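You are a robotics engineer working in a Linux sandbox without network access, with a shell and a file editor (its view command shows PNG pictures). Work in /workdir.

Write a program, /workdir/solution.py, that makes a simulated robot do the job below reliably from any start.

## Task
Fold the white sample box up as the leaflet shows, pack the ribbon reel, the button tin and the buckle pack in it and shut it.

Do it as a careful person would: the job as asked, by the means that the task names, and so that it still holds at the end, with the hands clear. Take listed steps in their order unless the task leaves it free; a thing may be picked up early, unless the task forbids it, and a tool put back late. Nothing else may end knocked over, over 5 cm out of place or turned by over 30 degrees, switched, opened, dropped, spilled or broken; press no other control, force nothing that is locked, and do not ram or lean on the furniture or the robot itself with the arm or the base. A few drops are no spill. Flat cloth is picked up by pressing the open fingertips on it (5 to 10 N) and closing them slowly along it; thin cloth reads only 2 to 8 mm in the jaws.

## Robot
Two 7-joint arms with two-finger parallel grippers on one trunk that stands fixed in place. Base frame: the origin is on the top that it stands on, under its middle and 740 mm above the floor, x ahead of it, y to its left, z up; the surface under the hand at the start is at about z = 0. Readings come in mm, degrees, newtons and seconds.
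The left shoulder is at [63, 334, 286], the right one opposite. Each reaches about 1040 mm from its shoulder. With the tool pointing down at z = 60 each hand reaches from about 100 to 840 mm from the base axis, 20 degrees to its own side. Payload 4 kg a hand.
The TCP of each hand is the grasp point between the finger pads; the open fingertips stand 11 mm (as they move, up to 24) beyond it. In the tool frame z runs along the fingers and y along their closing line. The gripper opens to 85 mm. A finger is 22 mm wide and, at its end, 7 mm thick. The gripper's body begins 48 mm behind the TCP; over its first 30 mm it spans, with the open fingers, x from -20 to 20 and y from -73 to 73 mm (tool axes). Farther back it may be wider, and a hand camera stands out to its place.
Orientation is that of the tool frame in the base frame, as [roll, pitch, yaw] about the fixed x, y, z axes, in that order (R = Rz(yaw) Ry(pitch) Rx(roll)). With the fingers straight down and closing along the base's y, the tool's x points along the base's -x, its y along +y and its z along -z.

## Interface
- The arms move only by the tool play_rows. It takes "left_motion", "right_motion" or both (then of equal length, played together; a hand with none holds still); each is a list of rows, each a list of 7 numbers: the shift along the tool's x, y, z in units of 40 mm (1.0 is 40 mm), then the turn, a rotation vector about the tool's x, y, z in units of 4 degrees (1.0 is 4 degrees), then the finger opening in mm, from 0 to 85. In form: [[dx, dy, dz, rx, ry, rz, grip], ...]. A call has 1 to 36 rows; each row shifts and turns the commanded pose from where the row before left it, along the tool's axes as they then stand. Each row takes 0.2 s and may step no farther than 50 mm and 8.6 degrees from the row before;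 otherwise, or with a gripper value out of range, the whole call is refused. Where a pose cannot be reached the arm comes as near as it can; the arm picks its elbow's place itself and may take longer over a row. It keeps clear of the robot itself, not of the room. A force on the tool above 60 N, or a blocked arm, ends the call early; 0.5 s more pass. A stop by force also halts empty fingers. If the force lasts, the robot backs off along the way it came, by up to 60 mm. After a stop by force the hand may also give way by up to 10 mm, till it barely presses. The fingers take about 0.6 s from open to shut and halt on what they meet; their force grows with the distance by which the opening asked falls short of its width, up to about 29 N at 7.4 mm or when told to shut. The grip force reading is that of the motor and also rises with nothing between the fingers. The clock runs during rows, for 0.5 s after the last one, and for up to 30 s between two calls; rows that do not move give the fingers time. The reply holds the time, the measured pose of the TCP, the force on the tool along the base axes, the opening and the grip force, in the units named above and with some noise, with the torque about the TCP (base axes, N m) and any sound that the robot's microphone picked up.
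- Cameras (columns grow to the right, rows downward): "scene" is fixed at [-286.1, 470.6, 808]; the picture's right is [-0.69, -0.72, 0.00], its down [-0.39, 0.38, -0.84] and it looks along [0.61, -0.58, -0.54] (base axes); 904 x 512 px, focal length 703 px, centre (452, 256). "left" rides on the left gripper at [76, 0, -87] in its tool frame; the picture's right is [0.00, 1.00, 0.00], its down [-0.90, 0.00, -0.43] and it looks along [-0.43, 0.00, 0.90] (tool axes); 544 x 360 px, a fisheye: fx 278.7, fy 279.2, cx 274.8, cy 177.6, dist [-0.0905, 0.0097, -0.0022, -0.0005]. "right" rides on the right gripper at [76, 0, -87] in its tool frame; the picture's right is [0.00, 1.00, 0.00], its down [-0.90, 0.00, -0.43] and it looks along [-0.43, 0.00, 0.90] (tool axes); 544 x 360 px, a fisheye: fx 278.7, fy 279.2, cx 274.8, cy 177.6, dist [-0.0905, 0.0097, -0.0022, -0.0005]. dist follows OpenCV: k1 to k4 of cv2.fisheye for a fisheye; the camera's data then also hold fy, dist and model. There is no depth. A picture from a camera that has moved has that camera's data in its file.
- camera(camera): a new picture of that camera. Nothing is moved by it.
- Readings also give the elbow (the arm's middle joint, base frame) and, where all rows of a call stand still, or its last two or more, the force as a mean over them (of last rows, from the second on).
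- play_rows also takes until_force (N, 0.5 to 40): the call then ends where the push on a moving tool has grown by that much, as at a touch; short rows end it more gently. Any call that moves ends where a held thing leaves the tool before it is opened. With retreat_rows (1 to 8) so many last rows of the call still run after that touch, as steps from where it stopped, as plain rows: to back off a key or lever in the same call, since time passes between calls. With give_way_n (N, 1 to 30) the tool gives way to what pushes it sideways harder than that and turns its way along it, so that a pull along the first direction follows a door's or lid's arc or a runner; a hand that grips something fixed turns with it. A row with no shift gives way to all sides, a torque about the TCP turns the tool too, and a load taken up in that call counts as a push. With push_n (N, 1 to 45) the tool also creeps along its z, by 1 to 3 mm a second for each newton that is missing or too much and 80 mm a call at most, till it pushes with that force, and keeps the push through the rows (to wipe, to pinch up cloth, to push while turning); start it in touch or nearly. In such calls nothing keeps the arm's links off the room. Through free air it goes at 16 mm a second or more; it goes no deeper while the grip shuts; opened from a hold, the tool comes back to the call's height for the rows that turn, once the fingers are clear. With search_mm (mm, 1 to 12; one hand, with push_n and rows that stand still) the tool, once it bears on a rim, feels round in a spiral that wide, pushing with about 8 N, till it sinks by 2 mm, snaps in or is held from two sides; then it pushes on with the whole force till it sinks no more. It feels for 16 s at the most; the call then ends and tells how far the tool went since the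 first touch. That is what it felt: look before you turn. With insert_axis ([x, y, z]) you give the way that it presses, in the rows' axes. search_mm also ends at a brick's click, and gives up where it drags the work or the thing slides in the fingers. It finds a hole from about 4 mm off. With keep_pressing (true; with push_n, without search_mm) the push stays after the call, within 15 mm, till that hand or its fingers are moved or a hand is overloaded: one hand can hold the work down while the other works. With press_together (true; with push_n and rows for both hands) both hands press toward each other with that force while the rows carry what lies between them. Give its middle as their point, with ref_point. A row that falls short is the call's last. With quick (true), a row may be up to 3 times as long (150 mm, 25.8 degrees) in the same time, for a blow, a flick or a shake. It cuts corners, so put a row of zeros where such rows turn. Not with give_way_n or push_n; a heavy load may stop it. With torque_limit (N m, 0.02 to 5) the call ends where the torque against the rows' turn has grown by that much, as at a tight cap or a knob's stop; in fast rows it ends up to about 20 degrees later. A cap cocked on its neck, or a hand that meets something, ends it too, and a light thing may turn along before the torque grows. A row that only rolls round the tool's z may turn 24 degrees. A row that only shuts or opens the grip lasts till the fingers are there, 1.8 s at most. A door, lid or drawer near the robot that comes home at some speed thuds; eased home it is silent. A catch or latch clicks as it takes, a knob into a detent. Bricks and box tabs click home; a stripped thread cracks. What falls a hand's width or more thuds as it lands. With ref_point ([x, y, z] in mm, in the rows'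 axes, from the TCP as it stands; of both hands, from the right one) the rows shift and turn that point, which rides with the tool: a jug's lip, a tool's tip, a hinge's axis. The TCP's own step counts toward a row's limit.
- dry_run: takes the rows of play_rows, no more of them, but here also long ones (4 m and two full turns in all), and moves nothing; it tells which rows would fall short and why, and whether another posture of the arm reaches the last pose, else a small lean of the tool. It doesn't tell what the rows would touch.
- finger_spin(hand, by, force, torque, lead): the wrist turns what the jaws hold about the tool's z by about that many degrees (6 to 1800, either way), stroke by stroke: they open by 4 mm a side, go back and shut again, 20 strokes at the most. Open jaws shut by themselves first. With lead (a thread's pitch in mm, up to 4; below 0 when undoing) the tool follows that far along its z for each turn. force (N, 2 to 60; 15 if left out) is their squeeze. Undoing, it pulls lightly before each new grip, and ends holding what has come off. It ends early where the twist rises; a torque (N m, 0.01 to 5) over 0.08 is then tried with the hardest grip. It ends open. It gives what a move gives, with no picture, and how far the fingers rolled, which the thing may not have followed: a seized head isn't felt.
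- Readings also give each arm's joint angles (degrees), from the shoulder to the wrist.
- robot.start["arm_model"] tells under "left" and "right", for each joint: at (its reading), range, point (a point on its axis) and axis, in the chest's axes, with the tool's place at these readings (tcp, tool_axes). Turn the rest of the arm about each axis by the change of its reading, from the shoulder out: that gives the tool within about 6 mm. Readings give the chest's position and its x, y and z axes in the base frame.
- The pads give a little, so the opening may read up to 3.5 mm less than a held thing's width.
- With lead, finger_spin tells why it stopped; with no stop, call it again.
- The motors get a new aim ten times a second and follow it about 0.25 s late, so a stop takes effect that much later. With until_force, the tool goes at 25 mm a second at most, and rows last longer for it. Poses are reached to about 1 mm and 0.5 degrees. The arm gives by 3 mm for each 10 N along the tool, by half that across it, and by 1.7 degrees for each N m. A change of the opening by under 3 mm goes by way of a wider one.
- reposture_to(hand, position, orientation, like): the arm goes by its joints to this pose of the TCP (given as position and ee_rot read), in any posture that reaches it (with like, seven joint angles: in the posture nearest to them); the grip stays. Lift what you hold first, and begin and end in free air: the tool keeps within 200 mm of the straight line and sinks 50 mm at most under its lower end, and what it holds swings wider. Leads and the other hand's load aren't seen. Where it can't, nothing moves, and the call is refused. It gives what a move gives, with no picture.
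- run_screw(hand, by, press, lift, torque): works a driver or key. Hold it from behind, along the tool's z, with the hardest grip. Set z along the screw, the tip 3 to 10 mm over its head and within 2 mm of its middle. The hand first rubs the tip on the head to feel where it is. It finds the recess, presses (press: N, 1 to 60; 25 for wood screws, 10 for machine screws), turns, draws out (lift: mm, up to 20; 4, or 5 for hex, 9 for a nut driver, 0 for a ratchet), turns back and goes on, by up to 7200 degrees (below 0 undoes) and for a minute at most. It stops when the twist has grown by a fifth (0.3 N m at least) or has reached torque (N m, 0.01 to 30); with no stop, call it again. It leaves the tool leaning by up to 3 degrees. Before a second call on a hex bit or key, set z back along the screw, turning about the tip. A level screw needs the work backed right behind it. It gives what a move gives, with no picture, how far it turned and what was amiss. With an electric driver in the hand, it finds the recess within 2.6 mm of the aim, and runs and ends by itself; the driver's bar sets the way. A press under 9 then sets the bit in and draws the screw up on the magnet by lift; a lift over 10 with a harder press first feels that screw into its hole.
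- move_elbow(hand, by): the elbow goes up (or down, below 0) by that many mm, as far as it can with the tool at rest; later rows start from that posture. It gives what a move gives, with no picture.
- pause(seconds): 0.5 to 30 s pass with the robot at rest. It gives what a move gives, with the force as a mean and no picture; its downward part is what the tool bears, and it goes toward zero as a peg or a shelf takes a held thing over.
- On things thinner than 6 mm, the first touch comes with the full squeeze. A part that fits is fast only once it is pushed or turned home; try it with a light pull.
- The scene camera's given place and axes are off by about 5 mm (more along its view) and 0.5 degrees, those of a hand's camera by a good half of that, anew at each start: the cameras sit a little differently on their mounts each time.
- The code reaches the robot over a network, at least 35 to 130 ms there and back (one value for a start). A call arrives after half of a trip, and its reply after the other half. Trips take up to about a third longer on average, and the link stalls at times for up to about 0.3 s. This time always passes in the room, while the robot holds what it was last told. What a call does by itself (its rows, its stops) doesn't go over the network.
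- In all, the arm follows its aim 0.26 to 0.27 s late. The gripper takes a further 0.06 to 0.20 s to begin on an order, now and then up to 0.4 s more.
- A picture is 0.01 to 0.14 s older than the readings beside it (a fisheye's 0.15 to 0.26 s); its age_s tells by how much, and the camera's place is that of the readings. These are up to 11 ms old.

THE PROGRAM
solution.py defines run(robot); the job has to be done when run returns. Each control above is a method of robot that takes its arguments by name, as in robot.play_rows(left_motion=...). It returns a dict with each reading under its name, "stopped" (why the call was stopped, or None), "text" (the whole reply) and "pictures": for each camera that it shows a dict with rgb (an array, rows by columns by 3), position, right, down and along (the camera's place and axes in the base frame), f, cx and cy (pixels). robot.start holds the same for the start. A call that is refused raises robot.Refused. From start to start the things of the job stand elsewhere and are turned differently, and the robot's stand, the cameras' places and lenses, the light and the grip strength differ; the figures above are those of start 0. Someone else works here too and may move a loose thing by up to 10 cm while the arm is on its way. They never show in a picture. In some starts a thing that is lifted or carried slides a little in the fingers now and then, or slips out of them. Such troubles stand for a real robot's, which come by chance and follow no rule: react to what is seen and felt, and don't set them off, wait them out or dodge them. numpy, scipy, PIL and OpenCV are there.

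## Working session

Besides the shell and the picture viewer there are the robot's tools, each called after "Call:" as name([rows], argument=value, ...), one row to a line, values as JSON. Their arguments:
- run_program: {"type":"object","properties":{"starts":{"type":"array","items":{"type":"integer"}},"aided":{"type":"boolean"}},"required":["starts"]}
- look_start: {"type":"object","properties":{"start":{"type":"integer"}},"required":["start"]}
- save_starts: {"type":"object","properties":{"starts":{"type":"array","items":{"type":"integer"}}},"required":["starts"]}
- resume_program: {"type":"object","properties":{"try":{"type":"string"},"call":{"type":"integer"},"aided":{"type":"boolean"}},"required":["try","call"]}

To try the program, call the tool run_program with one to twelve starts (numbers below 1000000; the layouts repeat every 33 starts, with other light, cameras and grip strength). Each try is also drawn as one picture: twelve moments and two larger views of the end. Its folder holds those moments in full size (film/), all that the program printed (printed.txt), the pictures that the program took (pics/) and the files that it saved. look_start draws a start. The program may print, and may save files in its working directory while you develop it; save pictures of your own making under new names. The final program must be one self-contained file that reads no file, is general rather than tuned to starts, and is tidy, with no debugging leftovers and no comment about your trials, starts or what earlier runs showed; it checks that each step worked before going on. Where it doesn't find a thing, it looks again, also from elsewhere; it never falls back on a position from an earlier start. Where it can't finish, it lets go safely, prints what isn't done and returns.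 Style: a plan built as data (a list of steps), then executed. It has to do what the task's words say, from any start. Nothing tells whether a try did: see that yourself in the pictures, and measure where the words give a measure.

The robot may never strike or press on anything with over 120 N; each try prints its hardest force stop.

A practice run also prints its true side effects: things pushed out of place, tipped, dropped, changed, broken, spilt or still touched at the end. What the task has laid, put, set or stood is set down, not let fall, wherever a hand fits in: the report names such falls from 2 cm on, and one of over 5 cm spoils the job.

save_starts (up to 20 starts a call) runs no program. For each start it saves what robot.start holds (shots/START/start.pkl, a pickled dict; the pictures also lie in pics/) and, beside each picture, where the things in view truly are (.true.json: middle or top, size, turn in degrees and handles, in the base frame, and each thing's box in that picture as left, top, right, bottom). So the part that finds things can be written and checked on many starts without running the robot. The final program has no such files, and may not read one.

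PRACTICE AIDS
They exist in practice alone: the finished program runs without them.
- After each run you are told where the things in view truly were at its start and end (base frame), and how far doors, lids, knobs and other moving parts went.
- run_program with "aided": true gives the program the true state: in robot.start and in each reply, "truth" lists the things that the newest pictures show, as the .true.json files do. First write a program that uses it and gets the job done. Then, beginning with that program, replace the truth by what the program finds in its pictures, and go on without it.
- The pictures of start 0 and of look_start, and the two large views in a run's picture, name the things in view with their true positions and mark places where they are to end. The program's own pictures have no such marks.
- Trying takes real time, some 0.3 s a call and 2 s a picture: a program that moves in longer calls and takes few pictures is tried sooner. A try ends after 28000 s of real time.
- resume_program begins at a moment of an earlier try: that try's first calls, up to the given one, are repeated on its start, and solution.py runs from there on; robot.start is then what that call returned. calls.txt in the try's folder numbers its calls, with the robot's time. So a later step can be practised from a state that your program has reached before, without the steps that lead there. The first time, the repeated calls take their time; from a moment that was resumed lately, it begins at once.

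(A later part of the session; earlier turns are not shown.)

```bash
cd /workdir; cat dev/a_core.py
```

```text
"""Folds the white sample box, packs the three trimmings in it and shuts it.

Lengths are in mm, angles in degrees, forces in N.  The box frame has its origin on the table
under the middle of the box's floor, y toward the lid and z up.
"""
import re
import time
from itertools import product

import cv2
import numpy as np
from scipy import ndimage, sparse
from scipy.sparse.csgraph import dijkstra
from scipy.spatial import cKDTree
from scipy.spatial.distance import cdist
from scipy.spatial.transform import Rotation

X, Y, Z = np.eye(3)
HANDS = ("left", "right")


class Trouble(Exception):
    """A step did not come out as it should."""


# ---------------------------------------------------------------- geometry

def vec(*values):
    return np.array(values, float)


def unit(v):
    return v / np.linalg.norm(v, axis=-1, keepdims=True)


def sin(a):
    return np.sin(np.radians(a))


def cos(a):
    return np.cos(np.radians(a))


def bearing(v):
    return np.degrees(np.arctan2(v[..., 1], v[..., 0]))


def heading(a):
    return np.stack([cos(a), sin(a), np.zeros_like(a, dtype=float)], -1)


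def wrap(a):
    return (a + 180) % 360 - 180


def turn(rotvec):
    return Rotation.from_rotvec(rotvec, degrees=True).as_matrix()


def spin(a):
    return turn(np.multiply.outer(a, Z))


def angle_between(R0, R1):
    return np.degrees(Rotation.from_matrix(R0.T @ R1).magnitude())


def downward(yaw, lean=np.zeros(3)):
    """A tool that points down with its x toward yaw; the wrist then leans by the level vector lean."""
    return turn(np.cross(Z, lean)) @ spin(yaw) @ np.diag([1.0, -1.0, -1.0])


def place(pose, points):
    """Points of a frame that lies on the table at pose = (x, y, yaw), in the base frame."""
    return points @ spin(pose[2]).T + vec(pose[0], pose[1], 0)


def place_each(poses, points):
    return points @ spin(poses[:, 2]).transpose(0, 2, 1) + poses[:, None] * vec(1, 1, 0)


def unplace(pose, points):
    return (points - vec(pose[0], pose[1], 0)) @ spin(pose[2])


def segment_distance(points, a, b):
    d = points - a
    t = np.clip(d @ (b - a) / ((b - a) @ (b - a)), 0, 1)
    return np.linalg.norm(d - t[..., None] * (b - a), axis=-1)


def along(a, b, step):
    return np.linspace(a, b, max(2, int(np.ceil(np.linalg.norm(np.subtract(b, a)) / step)) + 1))


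def inside(polygon, points):
    """Whether the points lie in a convex polygon."""
    edges = np.roll(polygon, -1, 0) - polygon
    d = points[..., None, :2] - polygon
    side = edges[:, 0] * d[..., 1] - edges[:, 1] * d[..., 0]
    return (side >= 0).all(-1) | (side <= 0).all(-1)


def both_sides(*right_half):
    return [*right_half, *[(-x, y) for x, y in right_half[::-1]]]


def oblong(width, length):
    return np.array(both_sides((width / 2, -length / 2), (width / 2, length / 2)))


def oblong_distance(outline, points):
    beyond = abs(points[..., :2]) - outline.max(0)
    return np.linalg.norm(np.maximum(beyond, 0), axis=-1) + np.minimum(beyond.max(-1), 0)


def disc(width):
    return width / 2 * heading(np.arange(0, 360, 15))[:, :2]


# ---------------------------------------------------------------- the box

CARD = 3.0
HALF_W, HALF_D, WALL = 96.5, 86.6, 51.0
EAR_Y, LID_HALF_W, LID_Y, FLAP_Y = 83.2, 92.1, 137.6, 300.5
TOP_Y, INNER_Y, INNER_END = -137.6, -144.4, -192.3


def blank_panels():
    """name: (parent, point of the crease, direction from the crease into the panel, outline), as cut."""
    panels = {
        "floor": (None, None, None, both_sides((HALF_W, -HALF_D), (HALF_W, HALF_D))),
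        "front": ("floor", -HALF_D * Y, -Y, both_sides((HALF_W, TOP_Y), (HALF_W, -HALF_D))),
        "top": ("front", TOP_Y * Y, -Y, both_sides((92.5, INNER_Y), (92.5, TOP_Y))),
        "inner": ("top", INNER_Y * Y, -Y, both_sides((90, INNER_END), (93.8, INNER_Y))),
        "back": ("floor", HALF_D * Y, Y, both_sides((95, HALF_D), (95, LID_Y))),
        "lid": ("back", LID_Y * Y, Y, both_sides((LID_HALF_W, LID_Y), (LID_HALF_W, FLAP_Y))),
        "flap": ("lid", FLAP_Y * Y, Y, both_sides((88, FLAP_Y), (75.5, 343.3))),
    }
    for s, hand in ((-1, "left"), (1, "right")):
        def mirrored(*points, ys=1):
            return [(s * x, ys * y) for x, y in points]
        panels[hand + " side"] = ("floor", s * HALF_W * X, s * X,
                                  mirrored((HALF_W, -EAR_Y), (147.3, -EAR_Y), (147.3, EAR_Y), (HALF_W, EAR_Y)))
        panels[hand + " wing"] = ("lid", s * LID_HALF_W * X + 231 * Y, s * X,
                                  mirrored((LID_HALF_W, 142), (103, 147), (118, 163), (128, 180), (134.7, 193),
                                           (134.7, 277.5), (LID_HALF_W, 295)))
        for ys, end in ((-1, "front"), (1, "back")):
            panels[f"{hand} {end} ear"] = (hand + " side", ys * EAR_Y * Y, ys * Y,
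                                           mirrored((98.5, EAR_Y), (145.4, EAR_Y), (145.4, 123), (135.7, 141.3),
                                                    (98.5, 141.3), ys=ys))
    return {name: (*p[:3], np.array(p[3], float)) for name, p in panels.items()}


PANELS = blank_panels()


def panel_frames(angles):
    """For each panel, (R, t) that takes its flat points to the box frame with the creases at these angles."""
    frames = {"floor": (np.eye(3), np.zeros(3))}
    for name, (parent, point, outward, _) in PANELS.items():
        if parent:
            R0, t0 = frames[parent]
            R = turn(np.cross(outward, Z) * angles.get(name, 0))
            pivot = point + CARD / 2 * Z
            frames[name] = (R0 @ R, R0 @ (pivot - R @ pivot) + t0)
    return frames


def panel_samples(outline, step=12):
    rim = np.vstack([along(a, b, step) for a, b in zip(outline, np.roll(outline, -1, 0))])
    lo, hi = outline.min(0), outline.max(0)
    grid = np.mgrid[lo[0]:hi[0]:step, lo[1]:hi[1]:step].reshape(2, -1).T
    flat = np.vstack([rim, grid[inside(outline, grid)]])
    return np.c_[flat, np.full(len(flat), CARD / 2)]


SAMPLES = {name: panel_samples(panel[3]) for name, panel in PANELS.items()}
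BORDERS = {name: np.vstack([along([*a, CARD / 2], [*b, CARD / 2], 25)[1:] for a, b in zip(outline, np.roll(outline, -1, 0))])
           for name, (*_, outline) in PANELS.items()}


def card_points(angles, samples=SAMPLES):
    """Points all over the card, or along the panels' borders, in the box frame."""
    return np.vstack([samples[name] @ R.T + t for name, (R, t) in panel_frames(angles).items()])


# ---------------------------------------------------------------- the robot's shape and reach

UPPER_ARM, FOREARM, WRIST_TO_TCP = 420.8, 314.3, 309.5
SHOULDER = {"left": vec(60, 330, 285.7), "right": vec(60, -330, 285.7)}
POLE = [(vec(0, 0, 0), vec(0, 0, 40), 52), (vec(-80, 0, 105), vec(52, 0, 105), 34),
        (vec(0, 0, 110), vec(-250, 0, 1060), 32)]
FEET = [(s * vec(1, 1, 0), s + 10 * Z, 50) for s in SHOULDER.values()]
FIXED_BALLS = np.array([(*p, r) for a, b, r in POLE + FEET for p in along(a, b, r)])


def other(hand):
    return HANDS[1 - HANDS.index(hand)]


def tip_length(gap):
    """How far the fingertips stand beyond the TCP."""
    return np.interp(gap, (0, 20, 40, 60, 85), (24, 24.2, 22.8, 18.8, 11.2))


def hand_balls(gap):
    """Balls (x, y, z, radius) that cover a hand, in the tool frame; the fingers' come first."""
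    tip, y = tip_length(gap), gap / 2
    pairs = [(0, y + 3, tip - 10, 11), (0, y + 5, tip - 28, 12), (0, y + 12, tip - 48, 17),
             (0, 28 + 0.7 * y, tip - 68, 19), (0, 44 + 0.25 * y, -64 - 0.25 * y, 20), (0, 18, -74, 26),
             (56, 28, -152, 25)]
    singles = [(0, 0, -112, 41), (-42, 0, -102, 22), (80, 0, -100, 23), (52, 0, -112, 14),
               (0, 0, -150, 39), (0, 0, -190, 39), (0, 0, -230, 39), (0, 0, -268, 42), (0, 0, -WRIST_TO_TCP, 50)]
    return np.array([(x, s * y, z, r) for x, y, z, r in pairs for s in (1, -1)] + singles)


def hand_centres(P, R, gap):
    """Centres (n, balls, 3) of a hand's balls at n poses."""
    gaps = np.broadcast_to(gap, len(P))
    kinds, index = np.unique(gaps, return_inverse=True)
    local = np.array([hand_balls(g)[:, :3] for g in kinds])[index]
    return P[:, None] + local @ R.transpose(0, 2, 1)


HAND_RADII = hand_balls(0)[:, 3]
FOREARM_AT, UPPER_AT = vec(0.17, 0.34, 0.5, 0.67, 0.84, 1.0), vec(0.15, 0.3, 0.45, 0.6, 0.75, 0.88)
ARM_RADII = np.r_[HAND_RADII, 44, 44, 46, 48, 50, 58, np.full(6, 52)]


def arm_centres(hand, centres, elbow):
    """Adds the balls of the forearm and the upper arm to those of a hand."""
    wrist, shoulder = centres[:, -1], SHOULDER[hand]
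    return np.concatenate([centres, wrist[:, None] + FOREARM_AT[:, None] * (elbow - wrist)[:, None],
                           shoulder + UPPER_AT[:, None] * (elbow - shoulder)[:, None]], 1)


def posture(hand, P, R):
    """The elbow-up posture at n poses: the room left to the joints' ends (as mm), the elbow, the last joint."""
    axis = R[:, :, 2]
    reach = P - WRIST_TO_TCP * axis - SHOULDER[hand]
    d = np.linalg.norm(reach, axis=1)
    toward = reach / d[:, None]
    hinge = unit(np.cross(Z, toward))
    first = np.clip((UPPER_ARM ** 2 - FOREARM ** 2 + d ** 2) / (2 * d), 0, UPPER_ARM)
    upper = first[:, None] * toward + np.sqrt(UPPER_ARM ** 2 - first ** 2)[:, None] * np.cross(toward, hinge)
    forearm = unit(reach - upper)
    bend = np.degrees(np.arccos(np.clip((forearm * axis).sum(1), -1, 1)))
    wrist_hinge = np.cross(forearm, axis)
    wrist_hinge = unit(wrist_hinge * np.sign((wrist_hinge * hinge).sum(1))[:, None] + 0.1 * hinge)
    roll = np.degrees(np.arctan2((wrist_hinge * R[:, :, 0]).sum(1), -(wrist_hinge * R[:, :, 1]).sum(1)))
    room = np.min([722 - d, d - 246, 3 * (115 - bend), 1.5 * (170 - abs(roll)), 2 * (170 - abs(bearing(reach))),
                   np.hypot(reach[:, 0], reach[:, 1]) - 120], 0)
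    return room, SHOULDER[hand] + upper, roll


def arm_balls(hand, poses):
    """Centres of the whole arm's balls at poses (p, R, gap)."""
    P, R, gaps = (np.array(column) for column in zip(*poses))
    return arm_centres(hand, hand_centres(P, R, gaps), posture(hand, P, R)[1])


def to_chart(hand, P, R):
    """Poses as (bearing, radius and height of the wrist, lean out and across, roll): straight lines
    in these terms keep the tool pointing down and never wind the wrist past its end."""
    wrist = P - WRIST_TO_TCP * R[:, :, 2] - SHOULDER[hand] * vec(1, 1, 0)
    azimuth = bearing(wrist)
    local = spin(-azimuth) @ R
    up = -local[:, :, 2]
    lean = np.degrees(np.arccos(np.clip(up[:, 2], -1, 1)))[:, None] * heading(bearing(up))
    roll = bearing((turn(-np.cross(Z, lean)) @ local)[:, :, 0])
    return np.c_[azimuth, np.hypot(wrist[:, 0], wrist[:, 1]), wrist[:, 2], lean[:, :2], roll]


def from_chart(hand, C):
    R = spin(C[:, 0]) @ downward(C[:, 5], np.c_[C[:, 3:5], np.zeros(len(C))])
    wrist = SHOULDER[hand] * vec(1, 1, 0) + C[:, 1:2] * heading(C[:, 0]) + C[:, 2:3] * Z
    return wrist + WRIST_TO_TCP * R[:, :, 2], R


CHART_SCALE = vec(8, 1, 1, 5.5, 5.5, 3)


TABLE, BOARD, BOARD_HEIGHT = oblong(1500, 800), oblong(100, 280), 9.0
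LEAFLET_W, LEAFLET_TOP, LEAFLET_HEEL = 420, vec(0, 135, 265), vec(0, 193, 0)
THING_HEIGHT, CLUTTER_HEIGHT = 18.5, 110.0


class Room:
    """Distances to what the arms and the box must keep clear of.  The wall is behind the table's +y edge."""

    STEP, CORNER, CELLS = 12.0, vec(-840, -1200, 0), (166, 201, 76)

    def __init__(self, table, leaflet, board, clutter):
        self.table, self.board = table, board
        grid = np.moveaxis(np.indices(self.CELLS), 0, -1) * self.STEP + self.CORNER
        ground, z = grid[:, :, :1], grid[:1, :1, :, 2]
        wall = TABLE[:, 1].max() + 5 - unplace(table, ground)[..., 1]
        low = [(oblong_distance(BOARD, unplace(board, ground)), BOARD_HEIGHT + THING_HEIGHT),
               (cKDTree(clutter).query(ground)[0] - 10, CLUTTER_HEIGHT)]
        q = unplace(leaflet, grid)
        aside = np.maximum(abs(q[..., 0]) - LEAFLET_W / 2, 0)
        q[..., 0] = 0
        tent = np.hypot(aside, np.min([segment_distance(q, np.zeros(3), end) for end in (LEAFLET_TOP, LEAFLET_HEEL)], 0)) - 5
        self.plan = np.min([wall, tent[:, :, :1], *(d for d, _ in low)], 0)[..., 0]
        self.space = np.minimum(tent, wall)
        for d, height in low:
            self.space = np.minimum(self.space, np.hypot(np.maximum(d, 0), np.maximum(z - height, 0)))
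        for a, b, r in POLE + FEET:
            self.space = np.minimum(self.space, segment_distance(grid, a, b) - r)

    def look_up(self, field, points):
        cells = np.moveaxis((points - self.CORNER) / self.STEP, -1, 0)[:field.ndim]
        return ndimage.map_coordinates(field, cells, order=1, mode="nearest")

    def clearance(self, centres, skip=0):
        """Of whole arms (n, balls, 3), but for their first balls and the root of the upper arm."""
        keep = np.r_[skip:len(ARM_RADII) - len(UPPER_AT), -3, -2, -1]
        return (self.look_up(self.space, centres[:, keep]) - ARM_RADII[keep]).min(1)

    def card_clearance(self, poses, card):
        """Of points of the box at many poses.  Flat card passes under the robot's feet."""
        flat = card[:, 2] < CARD + 2
        return np.hstack([self.look_up(self.plan, place_each(poses, card[flat])),
                          self.look_up(self.space, place_each(poses, card[~flat]))]).min(1)

    def on_table(self, points):
        """How far the points lie within the table's edges."""
        return -oblong_distance(TABLE, unplace(self.table, points))


def ball_gap(a, radii_a, b, radii_b):
    """Least gap of each of n sets of balls a (n, k, 3) to all the balls b (..., m, 3)."""
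    b = b.reshape(-1, 3)
    d = cdist(a.reshape(-1, 3), b) - np.resize(radii_b, len(b))
    return (d.min(1).reshape(a.shape[:2]) - radii_a).min(1)


def connect(start, goal, advance, sample):
    """A path between two points, found by growing a tree from each; or None.
    advance(a, b) tells how far one gets from a straight toward b."""
    trees = [[start]], [[goal]]
    for i in range(800):
        aim, branches = sample(), {}
        for side in (i % 2, 1 - i % 2):
            near = min(trees[side], key=lambda branch: np.linalg.norm(branch[-1] - aim))
            aim = advance(near[-1], aim)
            branches[side] = near + [aim]
            trees[side].append(branches[side])
        if branches[0][-1] is branches[1][-1]:
            break
    else:
        return None
    points = branches[0] + branches[1][-2::-1]
    points = [point for a, b in zip(points, points[1:]) for point in along(a, b, 120)[1:]]
    path = [start]
    while points:
        far = next((k for k in range(len(points) - 1, 0, -1) if advance(path[-1], points[k]) is points[k]), 0)
        path, points = path + [points[far]], points[far + 1:]
    return path


# ---------------------------------------------------------------- moving the arms

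class Arms:
    """The robot's controls, in terms of poses in the base frame."""

    def __init__(self, robot):
        self.robot = robot
        self.reply = robot.start
        self.gap = {hand: 85.0 for hand in HANDS}
        self.carried, self.clicks = None, 0
        self.random = np.random.default_rng(0)

    def call(self, control, **arguments):
        self.reply = getattr(self.robot, control)(**arguments)
        self.clicks += str(self.reply.get("heard")).count("click")

    def pose(self, hand):
        return (vec(*self.reply[hand + "_position"]),
                Rotation.from_euler("xyz", self.reply[hand + "_ee_rot"], degrees=True).as_matrix())

    def force(self, hand):
        return vec(*self.reply[hand + "_contact_force"])

    def chart(self, hand):
        return to_chart(hand, *(part[None] for part in self.pose(hand)))[0]

    def centres(self, hand):
        p, R = self.pose(hand)
        return arm_centres(hand, hand_centres(p[None], R[None], self.gap[hand]), vec(*self.reply[hand + "_elbow"])[None])

    def rows(self, hand, poses, step, twist):
        """The rows that lead through the poses, each with the pose that it ends at."""
        p, R = self.pose(hand)
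        rows = []
        for p1, R1, *gap in poses:
            self.gap[hand] = float(gap[0]) if gap else self.gap[hand]
            rotvec = Rotation.from_matrix(R.T @ R1).as_rotvec(degrees=True)
            n = int(np.ceil(max(np.linalg.norm(p1 - p) / step, np.linalg.norm(rotvec) / twist, 1)))
            shift = (p1 - p) / n
            for _ in range(n):
                row = [*(R.T @ shift / 40).tolist(), *(rotvec / n / 4).tolist(), self.gap[hand]]
                p, R = p + shift, R @ turn(rotvec / n)
                rows.append((row, (p, R, self.gap[hand])))
        return rows

    def play(self, hand, poses, step=48, twist=8.4, push=None, **options):
        """Moves through poses (p, R) or (p, R, gap); push is a force (base frame) to keep up meanwhile.
        Returns whether a stop ended the move.  Card that slides off an empty hand doesn't stop it."""
        while poses:
            if push is not None:
                options.update(push_n=float(np.linalg.norm(push)), insert_axis=unit(push @ self.pose(hand)[1]).tolist())
            rows, ends = zip(*self.rows(hand, poses, step, twist))
            self.call("play_rows", **{hand + "_motion": list(rows[:36])}, **options)
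            stop, done = self.reply["stopped"], 36
            if stop:
                if "left the tool" not in stop or self.carried:
                    return True
                done = max(1, int(re.search(r"row (\d+)", stop)[1]) - 1)
            poses = ends[done:]
        return False

    def move(self, hand, poses, **options):
        """The same, where nothing should stop the hand."""
        if self.play(hand, poses, **options) or np.linalg.norm(self.pose(hand)[0] - poses[-1][0]) > 25:
            raise Trouble(f"the {hand} hand was stopped on its way")

    def can_follow(self, hand, poses):
        """Asks the robot, with nothing moving, whether the hand gets to all these poses."""
        gap = self.gap[hand]
        rows = [row for row, _ in self.rows(hand, poses[::-1 - len(poses) // 36][::-1], 1000, 180)]
        self.gap[hand] = gap
        text = self.robot.dry_run(**{hand + "_motion": rows})["text"]
        return all(float(by) < 3 for by in re.findall(r"short by ([\d.]+) mm", text))

    def reach(self, hand, p, R, within=0.8):
        """Goes straight to a pose and takes out the error that a long move leaves."""
        for _ in range(3):
            if np.linalg.norm(self.pose(hand)[0] - p) < within and angle_between(self.pose(hand)[1], R) < 1:
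                return
            self.move(hand, [(p, R)])
        if np.linalg.norm(self.pose(hand)[0] - p) > within + 3:
            raise Trouble(f"the {hand} hand does not reach its pose")

    def raise_elbow(self, hand):
        """Brings the elbow back to where the plans take it to be."""
        highest = posture(hand, *(part[None] for part in self.pose(hand)))[1][0]
        if np.linalg.norm(highest - self.reply[hand + "_elbow"]) > 60:
            self.call("move_elbow", hand=hand, by=400)

    def shift(self, hand, by, **options):
        p, R = self.pose(hand)
        return self.play(hand, [(p + by, R)], **options)

    def touch(self, hand, by, force=2.5):
        return self.shift(hand, by, step=5, until_force=force)

    def stay(self, hand, rows, **options):
        return self.play(hand, [self.pose(hand)] * rows, **options)

    def set_gap(self, hand, gap):
        if gap != self.gap[hand]:
            self.gap[hand] = float(gap)
            self.call("play_rows", **{hand + "_motion": [[0, 0, 0, 0, 0, 0, float(gap)]]})

    def close(self, hand):
        """Shuts the fingers and gives the width of what is between them."""
        self.gap[hand] = 0.0
        self.call("play_rows", **{hand + "_motion": [[0, 0, 0, 0, 0, 0, 0]]})
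        return self.reply[hand + "_finger_gap"]

    def pause(self, hand, seconds):
        """Gives the mean force on a hand meanwhile."""
        self.call("pause", seconds=seconds)
        return vec(*self.reply[hand + "_mean force"])

    def picture(self, camera):
        return self.robot.camera(camera=camera)["pictures"][camera]

    def balls(self):
        """Balls (x, y, z, radius) that cover the whole robot."""
        return np.vstack([FIXED_BALLS, *(np.c_[self.centres(hand)[0], ARM_RADII] for hand in HANDS)])

    def route(self, hand, p, R, gap, room, card, margin=22):
        """Poses that lead the hand to (p, R), clear of the room, the card and the other arm; or None."""
        others, tree = self.centres(other(hand)), cKDTree(card)
        widest = max(gap, self.gap[hand])

        def clearance(C):
            P, Rs = from_chart(hand, C)
            joints, elbow, _ = posture(hand, P, Rs)
            hands = [hand_centres(P, Rs, g) for g in {gap, widest}]
            arm = arm_centres(hand, hands[0], elbow)
            return np.min([joints + margin, room.clearance(arm), ball_gap(arm, ARM_RADII, others, ARM_RADII) - 5]
                          + [(np.minimum(tree.query(h)[0], h[..., 2]) - HAND_RADII).min(1) for h in hands], 0)

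        here = self.pose(hand)
        ends = to_chart(hand, np.array([here[0], p]), np.array([here[1], R])) * CHART_SCALE
        at_ends = np.minimum(clearance(ends / CHART_SCALE), margin) - 3

        def advance(a, b):
            C = along(a, b, 16)
            blocked = clearance(C / CHART_SCALE) < np.minimum((at_ends + 0.15 * cdist(C, ends)).min(1), margin)
            return C[max(blocked.argmax() - 2, 0)] if blocked.any() else b

        def sample():
            if self.random.random() < 0.5:
                return ends[self.random.integers(2)] + self.random.normal(size=6) * 90 + 100 * np.eye(6)[2]
            return self.random.uniform((-160, 150, 380, -15, -15, -150), (160, 660, 900, 15, 15, 150)) * CHART_SCALE

        for rise in (0, 40, 90, 160, 250, 330):
            lifted = ends.copy()
            lifted[:, 2] = np.maximum(ends[:, 2], ends[:, 2].min() + rise)
            path = [ends[0], *lifted, ends[1]] if rise else list(ends)
            if all(advance(a, b) is b for a, b in zip(path, path[1:])):
                break
        else:
            path = connect(*ends, advance, sample) if at_ends[1] > -15 else None
        return path and self.thin_out(hand, np.array(path) / CHART_SCALE)

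    @staticmethod
    def thin_out(hand, path):
        """Poses along a path of the chart, each as far from the last as one row goes."""
        poses = []
        for a, b in zip(path, path[1:]):
            P, R = from_chart(hand, along(a * CHART_SCALE, b * CHART_SCALE, 4) / CHART_SCALE)
            last = 0
            for i in range(1, len(P)):
                if i == len(P) - 1 or np.linalg.norm(P[i + 1] - P[last]) > 47 or angle_between(R[last], R[i + 1]) > 8.2:
                    poses.append((P[i], R[i]))
                    last = i
        return poses
```

```bash
cd /workdir; cat dev/b_ways.py; cat dev/e_plan.py
```

```text
# ---------------------------------------------------------------- ways to do a stroke

class Way:
    """One way to do a stroke: named runs of poses (p, R, gap) in the box frame, and what speaks against it."""

    def __init__(self, cost, hands=HANDS, pick=None, **runs):
        self.cost, self.hands, self.pick, self.runs = cost, hands, pick, runs
        poses = [pose for run in runs.values() for pose in run[:-1:3] + run[-1:]]
        self.start = poses[0]
        self.P, self.R, gaps = (np.array(column) for column in zip(*poses))
        self.centres = hand_centres(self.P, self.R, gaps)


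class Finger:
    """The part of a hand that pushes toward a side: the pad of one finger, or the narrow side of the shut fingers."""

    def __init__(self, toward, roll, back=0, gap=0, side=0, foremost=False):
        self.gap = float(gap)
        self.R = turn(toward * side) @ turn(np.cross(toward, Z) * back) @ downward(bearing(toward) + roll)
        ahead = toward @ self.R
        if roll % 180:
            edge = [(x, (1 if foremost else -1) * np.sign(ahead[1]) * gap / 2, tip_length(gap)) for x in (-11, 11)]
        else:
            edge = [(11 * np.sign(ahead[0]), y, tip_length(gap)) for y in (-7, 7)]
        edge = np.array(edge) @ self.R.T
        self.reach = edge.mean(0)
        self.reach[2] = edge[:, 2].min()

    def at(self, point):
        return point - self.reach, self.R, self.gap


def lowest_tip(R, gap):
    """How far the fingertips reach below the TCP."""
    return -min((R @ vec(x, y, tip_length(gap)))[2] for x in (-11, 11) for y in (-gap / 2 - 7, gap / 2 + 7))


def clear_of(ways, card, margin=4, skip=0):
    """The ways whose hand, but for its first balls, keeps off these points."""
    tree = cKDTree(card)
    return [w for w in ways if (tree.query(w.centres[:, skip:])[0] - HAND_RADII[skip:]).min() > margin]


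def swung(outward, angle):
    return cos(angle) * outward + sin(angle) * Z


def on_panel(crease, outward, angle, radius):
    """A point on the back of a panel that is bent up by angle."""
    return crease + radius * swung(outward, angle) + CARD / 2 * swung(outward, angle - 90)


def hold_ways(points, leans=(0, 12, 24, 36)):
    """Ways to press on the card with the shut fingers."""
    ways = []
    for lean in leans:
        for toward in np.arange(0, 360, 30) if lean else [0]:
            for roll in np.arange(0, 360, 45):
                R = downward(toward + roll, lean * heading(toward))
                back = lowest_tip(R, 0) * Z - R[:, 2] * vec(24, 24, 0)
                ways += [Way(lean / 20, down=[(p + back - h * R[:, 2], R, 0.0) for h in (40, 0)]) for p in points]
    return ways


def lift_runs(finger, crease, outward, width, arc):
    """Down beside a flat panel's edge, against it, and up with it; arc lists angles and how far to press in at each."""
    foot = crease * vec(1, 1, 0) + width * outward
    return dict(near=[finger.at(foot + 12 * outward + 25 * Z), finger.at(foot + 7 * outward + 4 * Z)],
                lift=[finger.at(crease + (width - by) * swung(outward, a) - CARD / 2 * Z) for a, by in [(0, 0), *arc]])


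def fold_ways(name, places, up_to):
    """Ways to lift a flat panel by its edge, to get under it where it has sprung back to, and to bend it over."""
    _, middle, outward, outline = PANELS[name]
    width = ((outline - middle[:2]) @ outward[:2]).max()
    ways = []
    for shift, roll in product(places, (90, -90)):
        crease = middle + CARD / 2 * Z + shift * np.cross(Z, outward)
        wide, narrow = Finger(-outward, roll, 4.5, 60), Finger(-outward, roll, 10, 36)
        off, *beside = [wide.at(crease + (width + by) * swung(outward, a)) for a, by in ((52, 14), (28, 10), (2, 8))]
        under = [wide.at(crease + (width * cos(a) - 1) * outward + max(width * sin(a) - 15, 1.5) * Z) for a in (22, 33, 46, 60, 80)]
        over = [narrow.at(on_panel(crease, outward, a, width - 11)) for a in np.r_[95:up_to - 4:10, up_to]]
        away = over[-2::-2] + [(over[0][0] + 30 * Z + 10 * outward, *over[0][1:])]
        ways.append(Way(0, **lift_runs(wide, crease, outward, width, [(13, 0.7), (26, 1.3), (39, 2), (52, 2)]),
                        off=[off], beside=beside, under=under, over=over, away=away))
    return ways


def ear_ways(name):
    """Ways to sweep an ear of a standing side round to the inside."""
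    side, _, end, _ = PANELS[name]
    outward = PANELS[side][2]
    hinge = (HALF_W - 0.7) * outward + EAR_Y * end
    angles = np.r_[-60:148:15, 148, 123, 98, 80, 65]
    heights = np.r_[np.interp(angles[:-4], (0, 60, 110, 148), (12, 14, 28, 17)), 12, 10, 8, 7]
    ways = []
    for yaw in np.arange(0, 360, 45):
        R = downward(yaw)
        corners = np.array([(x, y, 0) for x in (-11, 11) for y in (-9, 9)]) @ R.T
        sweep = []
        for a, height, radius in zip(angles, heights, np.interp(angles, (60, 105), (45, 38))):
            lengthwise, ahead = cos(a) * end - sin(a) * outward, -cos(a) * outward - sin(a) * end
            point = hinge + radius * lengthwise - (CARD / 2 + (corners @ ahead).max()) * ahead
            sweep.append((point + (height + 24) * Z, R, 0.0))
        near = [(sweep[0][0] + 8 * outward - 10 * end + h * Z, R, 0.0) for h in (50, 0)]
        ways.append(Way(0, near=near, sweep=sweep[:-4], away=sweep[-4:] + [(sweep[-1][0] + 60 * Z, R, 0.0)]))
    return ways


def front_run(x, roll, points, foremost=True):
    """Poses in which a pad is at points (y, z, lean back, gap) before or behind the front wall."""
    return [Finger(Y, roll, back, gap, foremost=foremost).at(vec(x, y, z)) for y, z, back, gap in points]


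def curl_ways():
    """Ways to lift the front wall by its far edge, to stand it up against the ears and to bend its top over them."""
    ways = []
    for x, roll in product((0, -20, 20), (90, -90)):
        def run(back, gap, *points):
            return front_run(x, roll, [(y, z, back, gap) for y, z in points], False)
        ways.append(Way(
            abs(x) / 20, above=run(4.5, 60, (-209, 100)),
            **lift_runs(Finger(Y, roll, 4.5, 60), vec(x, -HALF_D, CARD / 2), -Y, -HALF_D - INNER_END,
                        [(6, 0.6), (12, 1.2), (19, 1.9), (25, 2.5), (31, 3), (37, 3.5), (44, 2), (50, 0)]),
            down=run(4.5, 60, (-184, 57), (-209, 46), (-209, 130)),
            curl=run(10, 0, (-225, 100), (-215, 6), (-194, 6), (-188, 23), (-179, 40), (-167, 56), (-154, 71), (-138, 83),
                     (-118, 89), (-96, 92), (-72, 91), (-60, 82), (-53, 69), (-50, 55), (-50, 48)),
            away=run(10, 0, (-53, 69), (-72, 93), (-108, 115), (-150, 130))))
    return ways


def lock_ways():
    """Ways to roll the inner wall down between the fingers, to pinch it home by its very edge and to press its
    tabs in.  The runs that lead to the pinch start from a wall that is curled, that has sprung open again, or that stands."""
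    ways = []
    for x, roll in product((0, -20, 20), (90, -90)):
        def run(*points, foremost=True):
            return front_run(x, roll, points, foremost)
        ways.append(Way(
            abs(x) / 20,
            curled=run((-150, 115, 10, 50), (-135, 80, 10, 50), (-112, 84, 12, 50), (-94, 87, 15, 50), (-72, 86, 20, 50),
                       (-58, 78, 20, 50), (-49, 68, 20, 50), (-45, 56, 20, 50), (-46, 46, 18, 46), (-49, 36, 14, 42),
                       (-51, 24, 9, 39)),
            sprung=run((-140, 90, 25, 46), (-128, 40, 25, 46), (-108, 44, 25, 46), (-90, 46, 22, 46), (-88, 44, 8, 42),
                       (-88, 32, 0, 36), (-88, 20, 0, 36), foremost=False),
            standing=run((-53, 80, 0, 36), (-53, 20, 0, 36)),
            down=run((-53, 13, 4, 36), (-53, 2, 2, 36)),
            pinch=run(*[(gap - 89.5, 3, 2, gap) for gap in (30, 24, 18, 12)], (-84, 3, 2, 0)),
            top=[front_run(at, roll, [(-79, 64, 0, 0)])[0] for at in (x, -45, 45)]))
    return ways


BACK_CREASE, LID_HINGE = vec(0, HALF_D, CARD / 2), vec(0, HALF_D, CARD / 2 + WALL)
LID_LENGTH = FLAP_Y - LID_Y


def swing_ways():
    """Ways to take the lid by its flap and to swing it up.  The pull keeps the lid's own crease straight, and
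    the hand tilts along so that the flap keeps its bend."""
    ways = []
    for x, yaw, side, most in product((0, -40, 40), (0, 180), (0, -20, 20), (42, 32, 22)):
        def arc(angles, gap, by=np.zeros(3)):
            tilts = turn(np.outer(np.minimum(angles, most), X))
            return [(BACK_CREASE + x * X + (WALL + LID_LENGTH + 1.5) * swung(Y, a) + by + 16 * tilt[:, 2] - 24 * R[:, 2], R, float(gap))
                    for a, tilt, R in zip(angles, tilts, tilts @ downward(yaw, side * X))]
        ways.append(Way(abs(side) / 20 + (42 - most) / 7, near=arc([0], 60, vec(0, 5, 130)) + arc([0], 60, 5 * Y), grip=arc([0], 0),
                        swing=arc(np.linspace(7, 66, 10), 0), away=arc((55, 45), 0) + arc([45] * 5, 60) + arc([45], 60, 50 * Z)))
    return ways


def push_ways():
    """Ways to get behind the open lid and to push it over.  The back wall has to stand before the lid bends,
    so the hand leans back, raises the lid clear of its own body and goes round the hinge to that wall."""
    ways = []
    for x, side, lean in product((0, -45, 45), (0, -15, 15, -30, 30), (40, 30)):
        def finger(angle):
            return Finger(-Y, 180, np.interp(angle, (10, 50, 100, 140), (10, lean, lean, 10)), side=side)

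        def behind(angle, by=-2 * Y):
            end = BACK_CREASE + x * X + (WALL + LID_LENGTH + CARD / 2) * swung(Y, angle)
            return finger(angle).at(end + 25 * unit(finger(angle).R[:, 2] * vec(0, 1, 1)) + by)

        def on_lid(*points, share=1.0):
            return [finger(a).at(on_panel(BACK_CREASE + x * X + WALL * swung(Y, min(share * a, 90)), Y, a, r)) for a, r in points]
        level = 90 - lean
        up = [behind(a) for a in np.linspace(10, level - 3, 6)]
        up += on_lid((level + 10, 138), (level + 21, 125), (level + 29, 70), (level + 29, 25), share=0.75)
        up += [finger(90).at(on_panel(BACK_CREASE + x * X, Y, a, r)) for a, r in ((48, 64), (32, 56), (32, 42), (50, 42), (70, 42), (90, 42))]
        ways.append(Way(
            (abs(side) + 40 - lean) / 20, near=[behind(10, vec(0, 25, 110)), behind(10, vec(0, 25, 0))], up=up,
            over=on_lid((90, -9), (92, 20), (100, 40), *[(a, 43) for a in (110, 120, 130, 138, 145)]),
            lower=on_lid((152, 44), (158, 45)), tuck=on_lid((163, 46), (167, 46), (171, 46)),
            home=on_lid((176, 46), (181, 46)), front=on_lid((180, 130))))
    return ways


def guide_ways():
    """Ways to hold the box by the top of its front wall, and then to set the fingers' side just beyond that
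    wall's inner edge, where it leads the flap in as a shoehorn would."""
    ways = []
    for x, roll, back, side in product((0, -35, 35), (0, 180), (25, 35), (0, -20, 20)):
        R, finger = Finger(Y, roll, back, side=side).R, Finger(Y, roll, 8, side=side)
        hold = vec(x, -83, WALL + CARD + lowest_tip(R, 0)) - R[:, 2] * vec(24, 24, 0)
        ways.append(Way((back - 25 + abs(side)) / 20, down=[(hold - h * R[:, 2], R, 0.0) for h in (40, 0)],
                        ready=[(hold + by, R, 0.0) for by in (vec(0, -2, 12), vec(0, -30, 25))] + [finger.at(vec(x, -125, 70))],
                        guide=[finger.at(vec(x, y, z)) for y, z in ((-108, 77), (-95, 71), (-84, 65), (-74, 61))]))
    return ways


def grip_way(middle, yaw, lean, gap, cost=0.0, **options):
    """Down round a low thing whose underside is at middle; the tool leans about its closing line."""
    R = downward(yaw, lean * heading(yaw))
    p = middle + 16 * Z
    p = p + R[:, 2] * (middle[2] + 3 + lowest_tip(R, gap - 16) - p[2]) / R[2, 2]
    return Way(cost, down=[(p + 70 * Z, R, float(gap)), (p, R, float(gap))], **options)


def wall_ways(angles):
    """Ways to take the box by a standing wall."""
    ways = []
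    for name in ("left side", "right side", "front"):
        _, middle, outward, _ = PANELS[name]
        lengthwise = np.cross(Z, outward)
        for shift, roll, lean in product((0, -45, 45), (0, 180), (0, -25, 25)) if angles.get(name, 0) > 70 else ():
            R = downward(bearing(lengthwise) + roll, lean * lengthwise)
            p = middle - 3.4 * outward * (name == "front") + shift * lengthwise + 28 * Z - 24 * R[:, 2]
            ways.append(Way(abs(lean) / 25 + abs(shift) / 90, down=[(p + 55 * Z, R, 30.0), (p, R, 30.0)]))
    return ways


# ---------------------------------------------------------------- the plan

class Step:
    """What is done to which part, the ways for the working hand and for the one that holds the box down,
    the creases' angles on the way, the angles afterwards and those that the card may spring back to."""

    def __init__(self, stage, action, name, ways=(), holds=(), through=(), result=(), states=()):
        self.stage, self.action, self.name = stage, action, name
        self.ways, self.holds, self.through, self.result, self.states = ways, holds, through, dict(result), states
        self.swept, self.troubles = np.zeros((0, 3)), 0

    def __str__(self):
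        return f"{self.action.replace('_', ' ')}: {self.name}"


def raised(angles, variants=({},)):
    """The card that stands off the table in any of some variants of the creases' angles."""
    card = np.vstack([card_points({**angles, **variant}) for variant in variants])
    return card[card[:, 2] > 8]


def make_plan():
    """The steps in order.  Those of one stage may be taken in any order.  The flap is bent less than the
    other panels, as it is its spring against the front wall that keeps the lid shut."""
    def holds(*points):
        return hold_ways([vec(x, y, CARD) for x, y in points])

    def bending(name, *angles):
        return [{name: a} for a in angles]

    def square(*names):
        return dict.fromkeys(names, 90)

    floor = holds((0, 0), (0, 50), (0, -50), (-45, 0), (45, 0))
    rear = holds((0, 50), (-40, 50), (40, 50))
    lid = holds((0, 220), (0, 170), (0, 265), (-45, 220), (45, 220))
    ears = [name for name in PANELS if "ear" in name]
    rolling = [dict(front=a, top=15, inner=10) for a in (0, 25, 50, 80)]
    front_states = bending("front", 0, 8, 16, 24, 32, 41, 50, 60) + [square("front", "top", "inner")]
    lid_states = [dict(back=b, lid=l) for b in range(0, 89, 8) for l in range(-8, b + 9, 8)]
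    plan = [
        *(Step(1, "fold", f"{s} side", fold_ways(f"{s} side", (0, -40, 40), 161), floor,
               bending(f"{s} side", 30, 60, 90, 115, 140, 165), {f"{s} side": 92, f"{s} front ear": -42, f"{s} back ear": -42})
          for s in HANDS),
        *(Step(2, "tuck_in", ear, ear_ways(ear), floor, bending(ear, -42, 0, 45, 90), {ear: 84}) for ear in ears),
        Step(3, "curl", "front", curl_ways(), rear, rolling, dict(front=50, top=53, inner=0), front_states),
        Step(4, "lock", "front", lock_ways(), rear, rolling,
             square("front", "top", "inner", "left side", "right side", "left front ear", "right front ear"), front_states),
        *(Step(5, "fold", f"{s} wing", fold_ways(f"{s} wing", (0, -25, 25), 170), lid,
               bending(f"{s} wing", 30, 60, 90, 115, 140, 165), {f"{s} wing": 96}) for s in HANDS),
        Step(5, "fold", "flap", fold_ways("flap", (0, -40, 40), 116), lid, bending("flap", 30, 60, 90, 115), {"flap": 66}),
        Step(6, "swing_up", "back", swing_ways(), holds(*product((0, -45, 45), (-35, -10))),
             bending("back", 17, 34, 51, 68), dict(back=17, lid=0, flap=63), lid_states),
        *(Step(7 + i, "pack", name, states=lid_states) for i, name in enumerate(THINGS)),
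        Step(10, "shut", "lid", push_ways(), guide_ways(),
             bending("back", 40, 65) + [dict(back=90, lid=a, flap=68) for a in (0, 20, 35, 52)],
             square("back", "lid", "flap", "left wing", "right wing", "left back ear", "right back ear"), lid_states),
    ]
    for step in plan:
        angles = {name: a for s in plan if s.stage <= step.stage and s is not step for name, a in s.result.items()}
        if step.through:
            states = np.array([card_points({**angles, **variant}, BORDERS) for variant in step.through])
            step.swept = states[(np.ptp(states, axis=0).max(1) > 5) & (states[..., 2] > 8)]
            if step.action != "shut":
                step.holds = clear_of(step.holds, raised(angles, step.through))
    return plan


# ---------------------------------------------------------------- choosing hands, ways and the box's place

def shortfall(value, wanted):
    """What it costs to have less room than wanted; with none at all it can't be done."""
    return np.where(value > 0, 4 * np.clip(1 - value / wanted, 0, 1) ** 2, np.inf)


def rate(hand, ways, pose, room, skip=0):
    """For a hand and the ways' frame at pose: (cost, way, balls of the arm) of those that can be done, best first."""
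    ways = [way for way in ways if hand in way.hands]
    if not ways:
        return []
    sizes = np.array([len(way.P) for way in ways])
    joints, elbow, _ = posture(hand, place(pose, np.vstack([w.P for w in ways])), spin(pose[2]) @ np.vstack([w.R for w in ways]))
    cost = vec(*[w.cost for w in ways]) + shortfall(np.minimum.reduceat(joints, sizes.cumsum() - sizes), 30)
    live = np.isfinite(cost)
    if not live.any():
        return []
    ways, elbow, sizes = [w for w, ok in zip(ways, live) if ok], elbow[live.repeat(sizes)], sizes[live]
    balls = arm_centres(hand, place(pose, np.vstack([w.centres for w in ways])), elbow)
    footing = np.where(balls[:, :2, 2] < 21, room.on_table(balls[:, :2]) + 5, np.inf).min(1)
    margins = np.minimum(room.clearance(balls, skip), footing) - 10
    cost = cost[live] + shortfall(np.minimum.reduceat(margins, sizes.cumsum() - sizes), 30)
    rated = zip(cost, ways, np.split(balls, sizes.cumsum()[:-1]))
    return sorted((entry for entry in rated if np.isfinite(entry[0])), key=lambda entry: entry[0])


def choose(step, pose, room, held=None, roughly=False):
    """The cheapest (cost, working hand, way, hold) for a step; held = (hand, hold) costs less, as it is there."""
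    best = (np.inf, None, None, None)
    if (room.look_up(room.space, place(pose, step.swept)) < 4).any():
        return best
    for hand in HANDS:
        strokes = rate(hand, step.ways, pose, room)[:4 if roughly else None]
        if not strokes or strokes[0][0] >= best[0]:
            continue
        if not step.holds:
            best = (strokes[0][0], hand, strokes[0][1], None)
            continue
        holds = rate(other(hand), step.holds[::len(step.holds) // 90 + 1 if roughly else 1], pose, room)
        if held and held[0] != hand and held[1] in step.holds:
            holds += [(-3, hold, balls) for _, hold, balls in rate(held[0], [held[1]], pose, room)]
        hold_costs, hold_balls = vec(*[h[0] for h in holds]), np.array([h[2][-1] for h in holds])
        for cost, way, balls in strokes:
            hopeful = np.flatnonzero(cost + hold_costs < best[0])
            for some in np.array_split(hopeful, len(hopeful) // 20 + 1):
                some = some[cost + hold_costs[some] < best[0]]
                if len(some):
                    total = cost + hold_costs[some] + shortfall(ball_gap(hold_balls[some], ARM_RADII, balls, ARM_RADII) - 25, 30)
                    if total.min() < best[0]:
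                        best = (total.min(), hand, way, holds[some[total.argmin()]][1])
    return best


def worth(steps, pose, room):
    """What is gained with the box at pose: by the next steps that can be done there, and a little by later ones."""
    gain, last_stage = 0.0, np.inf
    for step in steps:
        if step.stage > last_stage and gain == 0:
            break
        cost = choose(step, pose, room, roughly=True)[0]
        gain += max(GAIN - cost, 0) * (1 if step.stage <= last_stage else 0.3)
        if cost >= GAIN:
            last_stage = min(last_stage, step.stage)
    return gain


GAIN = 10.0
GRID_STEP, GRID_CELLS = vec(20, 20, 5), np.array([26, 26, 36])
BORNE = np.c_[np.vstack([oblong(150, 130), [(0, 150)]]), np.zeros(5)]


def slides(pose, angles, room, turning):
    """The poses that the box can be slid to, the effort of each and the index of the pose before it."""
    cells = GRID_CELLS * (1, 1, turning)
    shape = 2 * cells + 1
    poses = pose + (np.indices(shape).reshape(3, -1).T - cells) * GRID_STEP
    start = len(poses) // 2
    card = np.vstack([np.unique(np.round(card_points(angles, BORDERS) / 3) * 3, axis=0), np.c_[oblong(70, 70), [10] * 4]])
    margin = room.on_table(place_each(poses, BORNE)).min(1)
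    for some in np.array_split(np.r_[start, np.flatnonzero(margin > 0)], 40):
        margin[some] = np.minimum(margin[some], room.card_clearance(poses[some], card))
    away = np.linalg.norm((poses - pose) / GRID_STEP, axis=1)
    free = margin > np.minimum(8, margin[start] - 3 + 2 * away)
    effort = 1 + 4 * np.clip(1 - margin / 35, 0, 2) ** 2
    index = np.pad(np.where(free, np.arange(len(poses)), -1).reshape(shape), 1, constant_values=-1)
    graph = sparse.csr_matrix((len(poses), len(poses)))
    for move in list(product((-1, 0, 1), repeat=3))[:13]:
        a, b = index.ravel(), np.roll(index, move, (0, 1, 2)).ravel()
        a, b = a[(a >= 0) & (b >= 0)], b[(a >= 0) & (b >= 0)]
        graph += sparse.csr_matrix(((effort[a] + effort[b]) / 2 * np.linalg.norm(move), (a, b)), graph.shape)
    return poses, *dijkstra(graph, directed=False, indices=start, return_predecessors=True)


def best_slide(steps, pose, angles, room, random):
    """The legs by which to slide the box to the best place for the next steps; or None, if it is best left.
    With no wall to take it by, it is dragged just so far that one can be put up."""
    grips = wall_ways(angles)
    poses, effort, before = slides(pose, angles, room, bool(grips))
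    within = np.flatnonzero(np.isfinite(effort))
    tree, values = cKDTree(poses[within] / GRID_STEP), {}

    def value(at, bother):
        gain = worth(steps, at, room) if grips else max(worth([step], at, room) for step in steps[:2])
        return gain - bother if gain > 0 else -np.inf

    def weigh(nodes):
        values.update({n: value(poses[n], 4 + effort[n] / 12 if grips else 1 + effort[n] / 3) for n in set(nodes) - set(values)})

    def best_nodes(count):
        return sorted(values, key=values.get, reverse=True)[:count]

    likely = 1 / (effort[within] + 10)
    for _ in range(4):
        weigh(random.choice(within, 300, p=likely / likely.sum()))
        if np.isfinite(max(values.values())):
            break
    for spread in (4, 3, 2, 1.5, 1):
        around = poses[best_nodes(5)].repeat(7, 0) / GRID_STEP
        weigh(within[tree.query(around + spread * random.normal(size=around.shape))[1]])
    staying = value(pose, 0)
    grips = grips or hold_ways([vec(x, y, CARD) for x, y in product((0, -40, 40), (70, 30, 0))], (0, 12))
    for node in best_nodes(25):
        path = [node]
        while before[path[-1]] >= 0:
            path.append(before[path[-1]])
        path = poses[path[::-1]]
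        path[1:-1] = (path[:-2] + 2 * path[1:-1] + path[2:]) / 4
        legs = values[node] > staying and cut_up(path, grips, angles, room)
        if legs:
            return legs
    return None


def cut_up(path, grips, angles, room):
    """Cuts a path of the box into legs (hand, grip, poses of the box), each as long as one grip lasts."""
    grips = clear_of(grips, card_points(angles), 3, 6)
    costs = {}
    for hand, grip in product(HANDS, grips):
        P, R = place_each(path, grip.P[-1:])[:, 0], spin(path[:, 2]) @ grip.R[-1]
        joints, elbow, _ = posture(hand, P, R)
        margin = room.clearance(arm_centres(hand, place_each(path, grip.centres[-1]), elbow)) - 10
        costs[hand, grip] = grip.cost + shortfall(joints - 8, 30) + shortfall(margin, 30)
    legs, at = [], 0
    while at < len(path) - 1:
        def gain(key):
            worst = np.maximum.accumulate(costs[key][at:])
            gains = np.arange(len(worst)) + 5 * (np.arange(len(worst)) == len(worst) - 1) - 2 * worst
            return gains[1:].max(), at + 1 + gains[1:].argmax()
        key = max(costs, key=gain)
        value, end = gain(key)
        if not np.isfinite(value):
            return None
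        legs.append((*key, path[at:end + 1]))
        at = end
    return legs


SLOTS = {"ribbon reel": vec(-44, -9, CARD), "button tin": vec(44, -9, CARD), "buckle pack": vec(0, 40, CARD)}


def carry_ways(name, thing, base, around, card, room):
    """Ways to set a thing down in the box, each with a way to pick it up, in its own frame, at the same lean.
    around are points of the base frame and card points of the box frame to keep clear of."""
    half = THINGS[name].max(0)
    round_ = len(THINGS[name]) > 4
    ways = []
    for hand, lean, across in product(HANDS, (0, -18, 18, -34, 34), (0,) if round_ else (0, 1)):
        gap = min(2 * half[across] + 24, 85)
        yaws = np.arange(0, 360, 15) if round_ else vec(90, 270) + 90 * across
        picks = [grip_way(base * Z, yaw, lean, gap, abs(lean) / 12 + 2.5 * across) for yaw in yaws]
        for cost, pick, _ in rate(hand, clear_of(picks, unplace(thing, around), 2), thing, room, 6)[:1]:
            ways += [grip_way(SLOTS[name], yaw, lean, 2 * half[across] + 8, cost + abs(sin(yaw)) * round_, hands=[hand], pick=pick)
                     for yaw in (np.arange(0, 360, 45) if round_ else vec(0, 180) + 90 * across)]
    return clear_of(ways, card, 2)


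def thing_points(name, pose, base):
    outline = THINGS[name]
    rim = np.vstack([along([*a, 0], [*b, 0], 6) for a, b in zip(outline, np.roll(outline, -1, 0))])
    return place(pose, np.vstack([rim + (base + h) * Z for h in (6, THING_HEIGHT)]))
```

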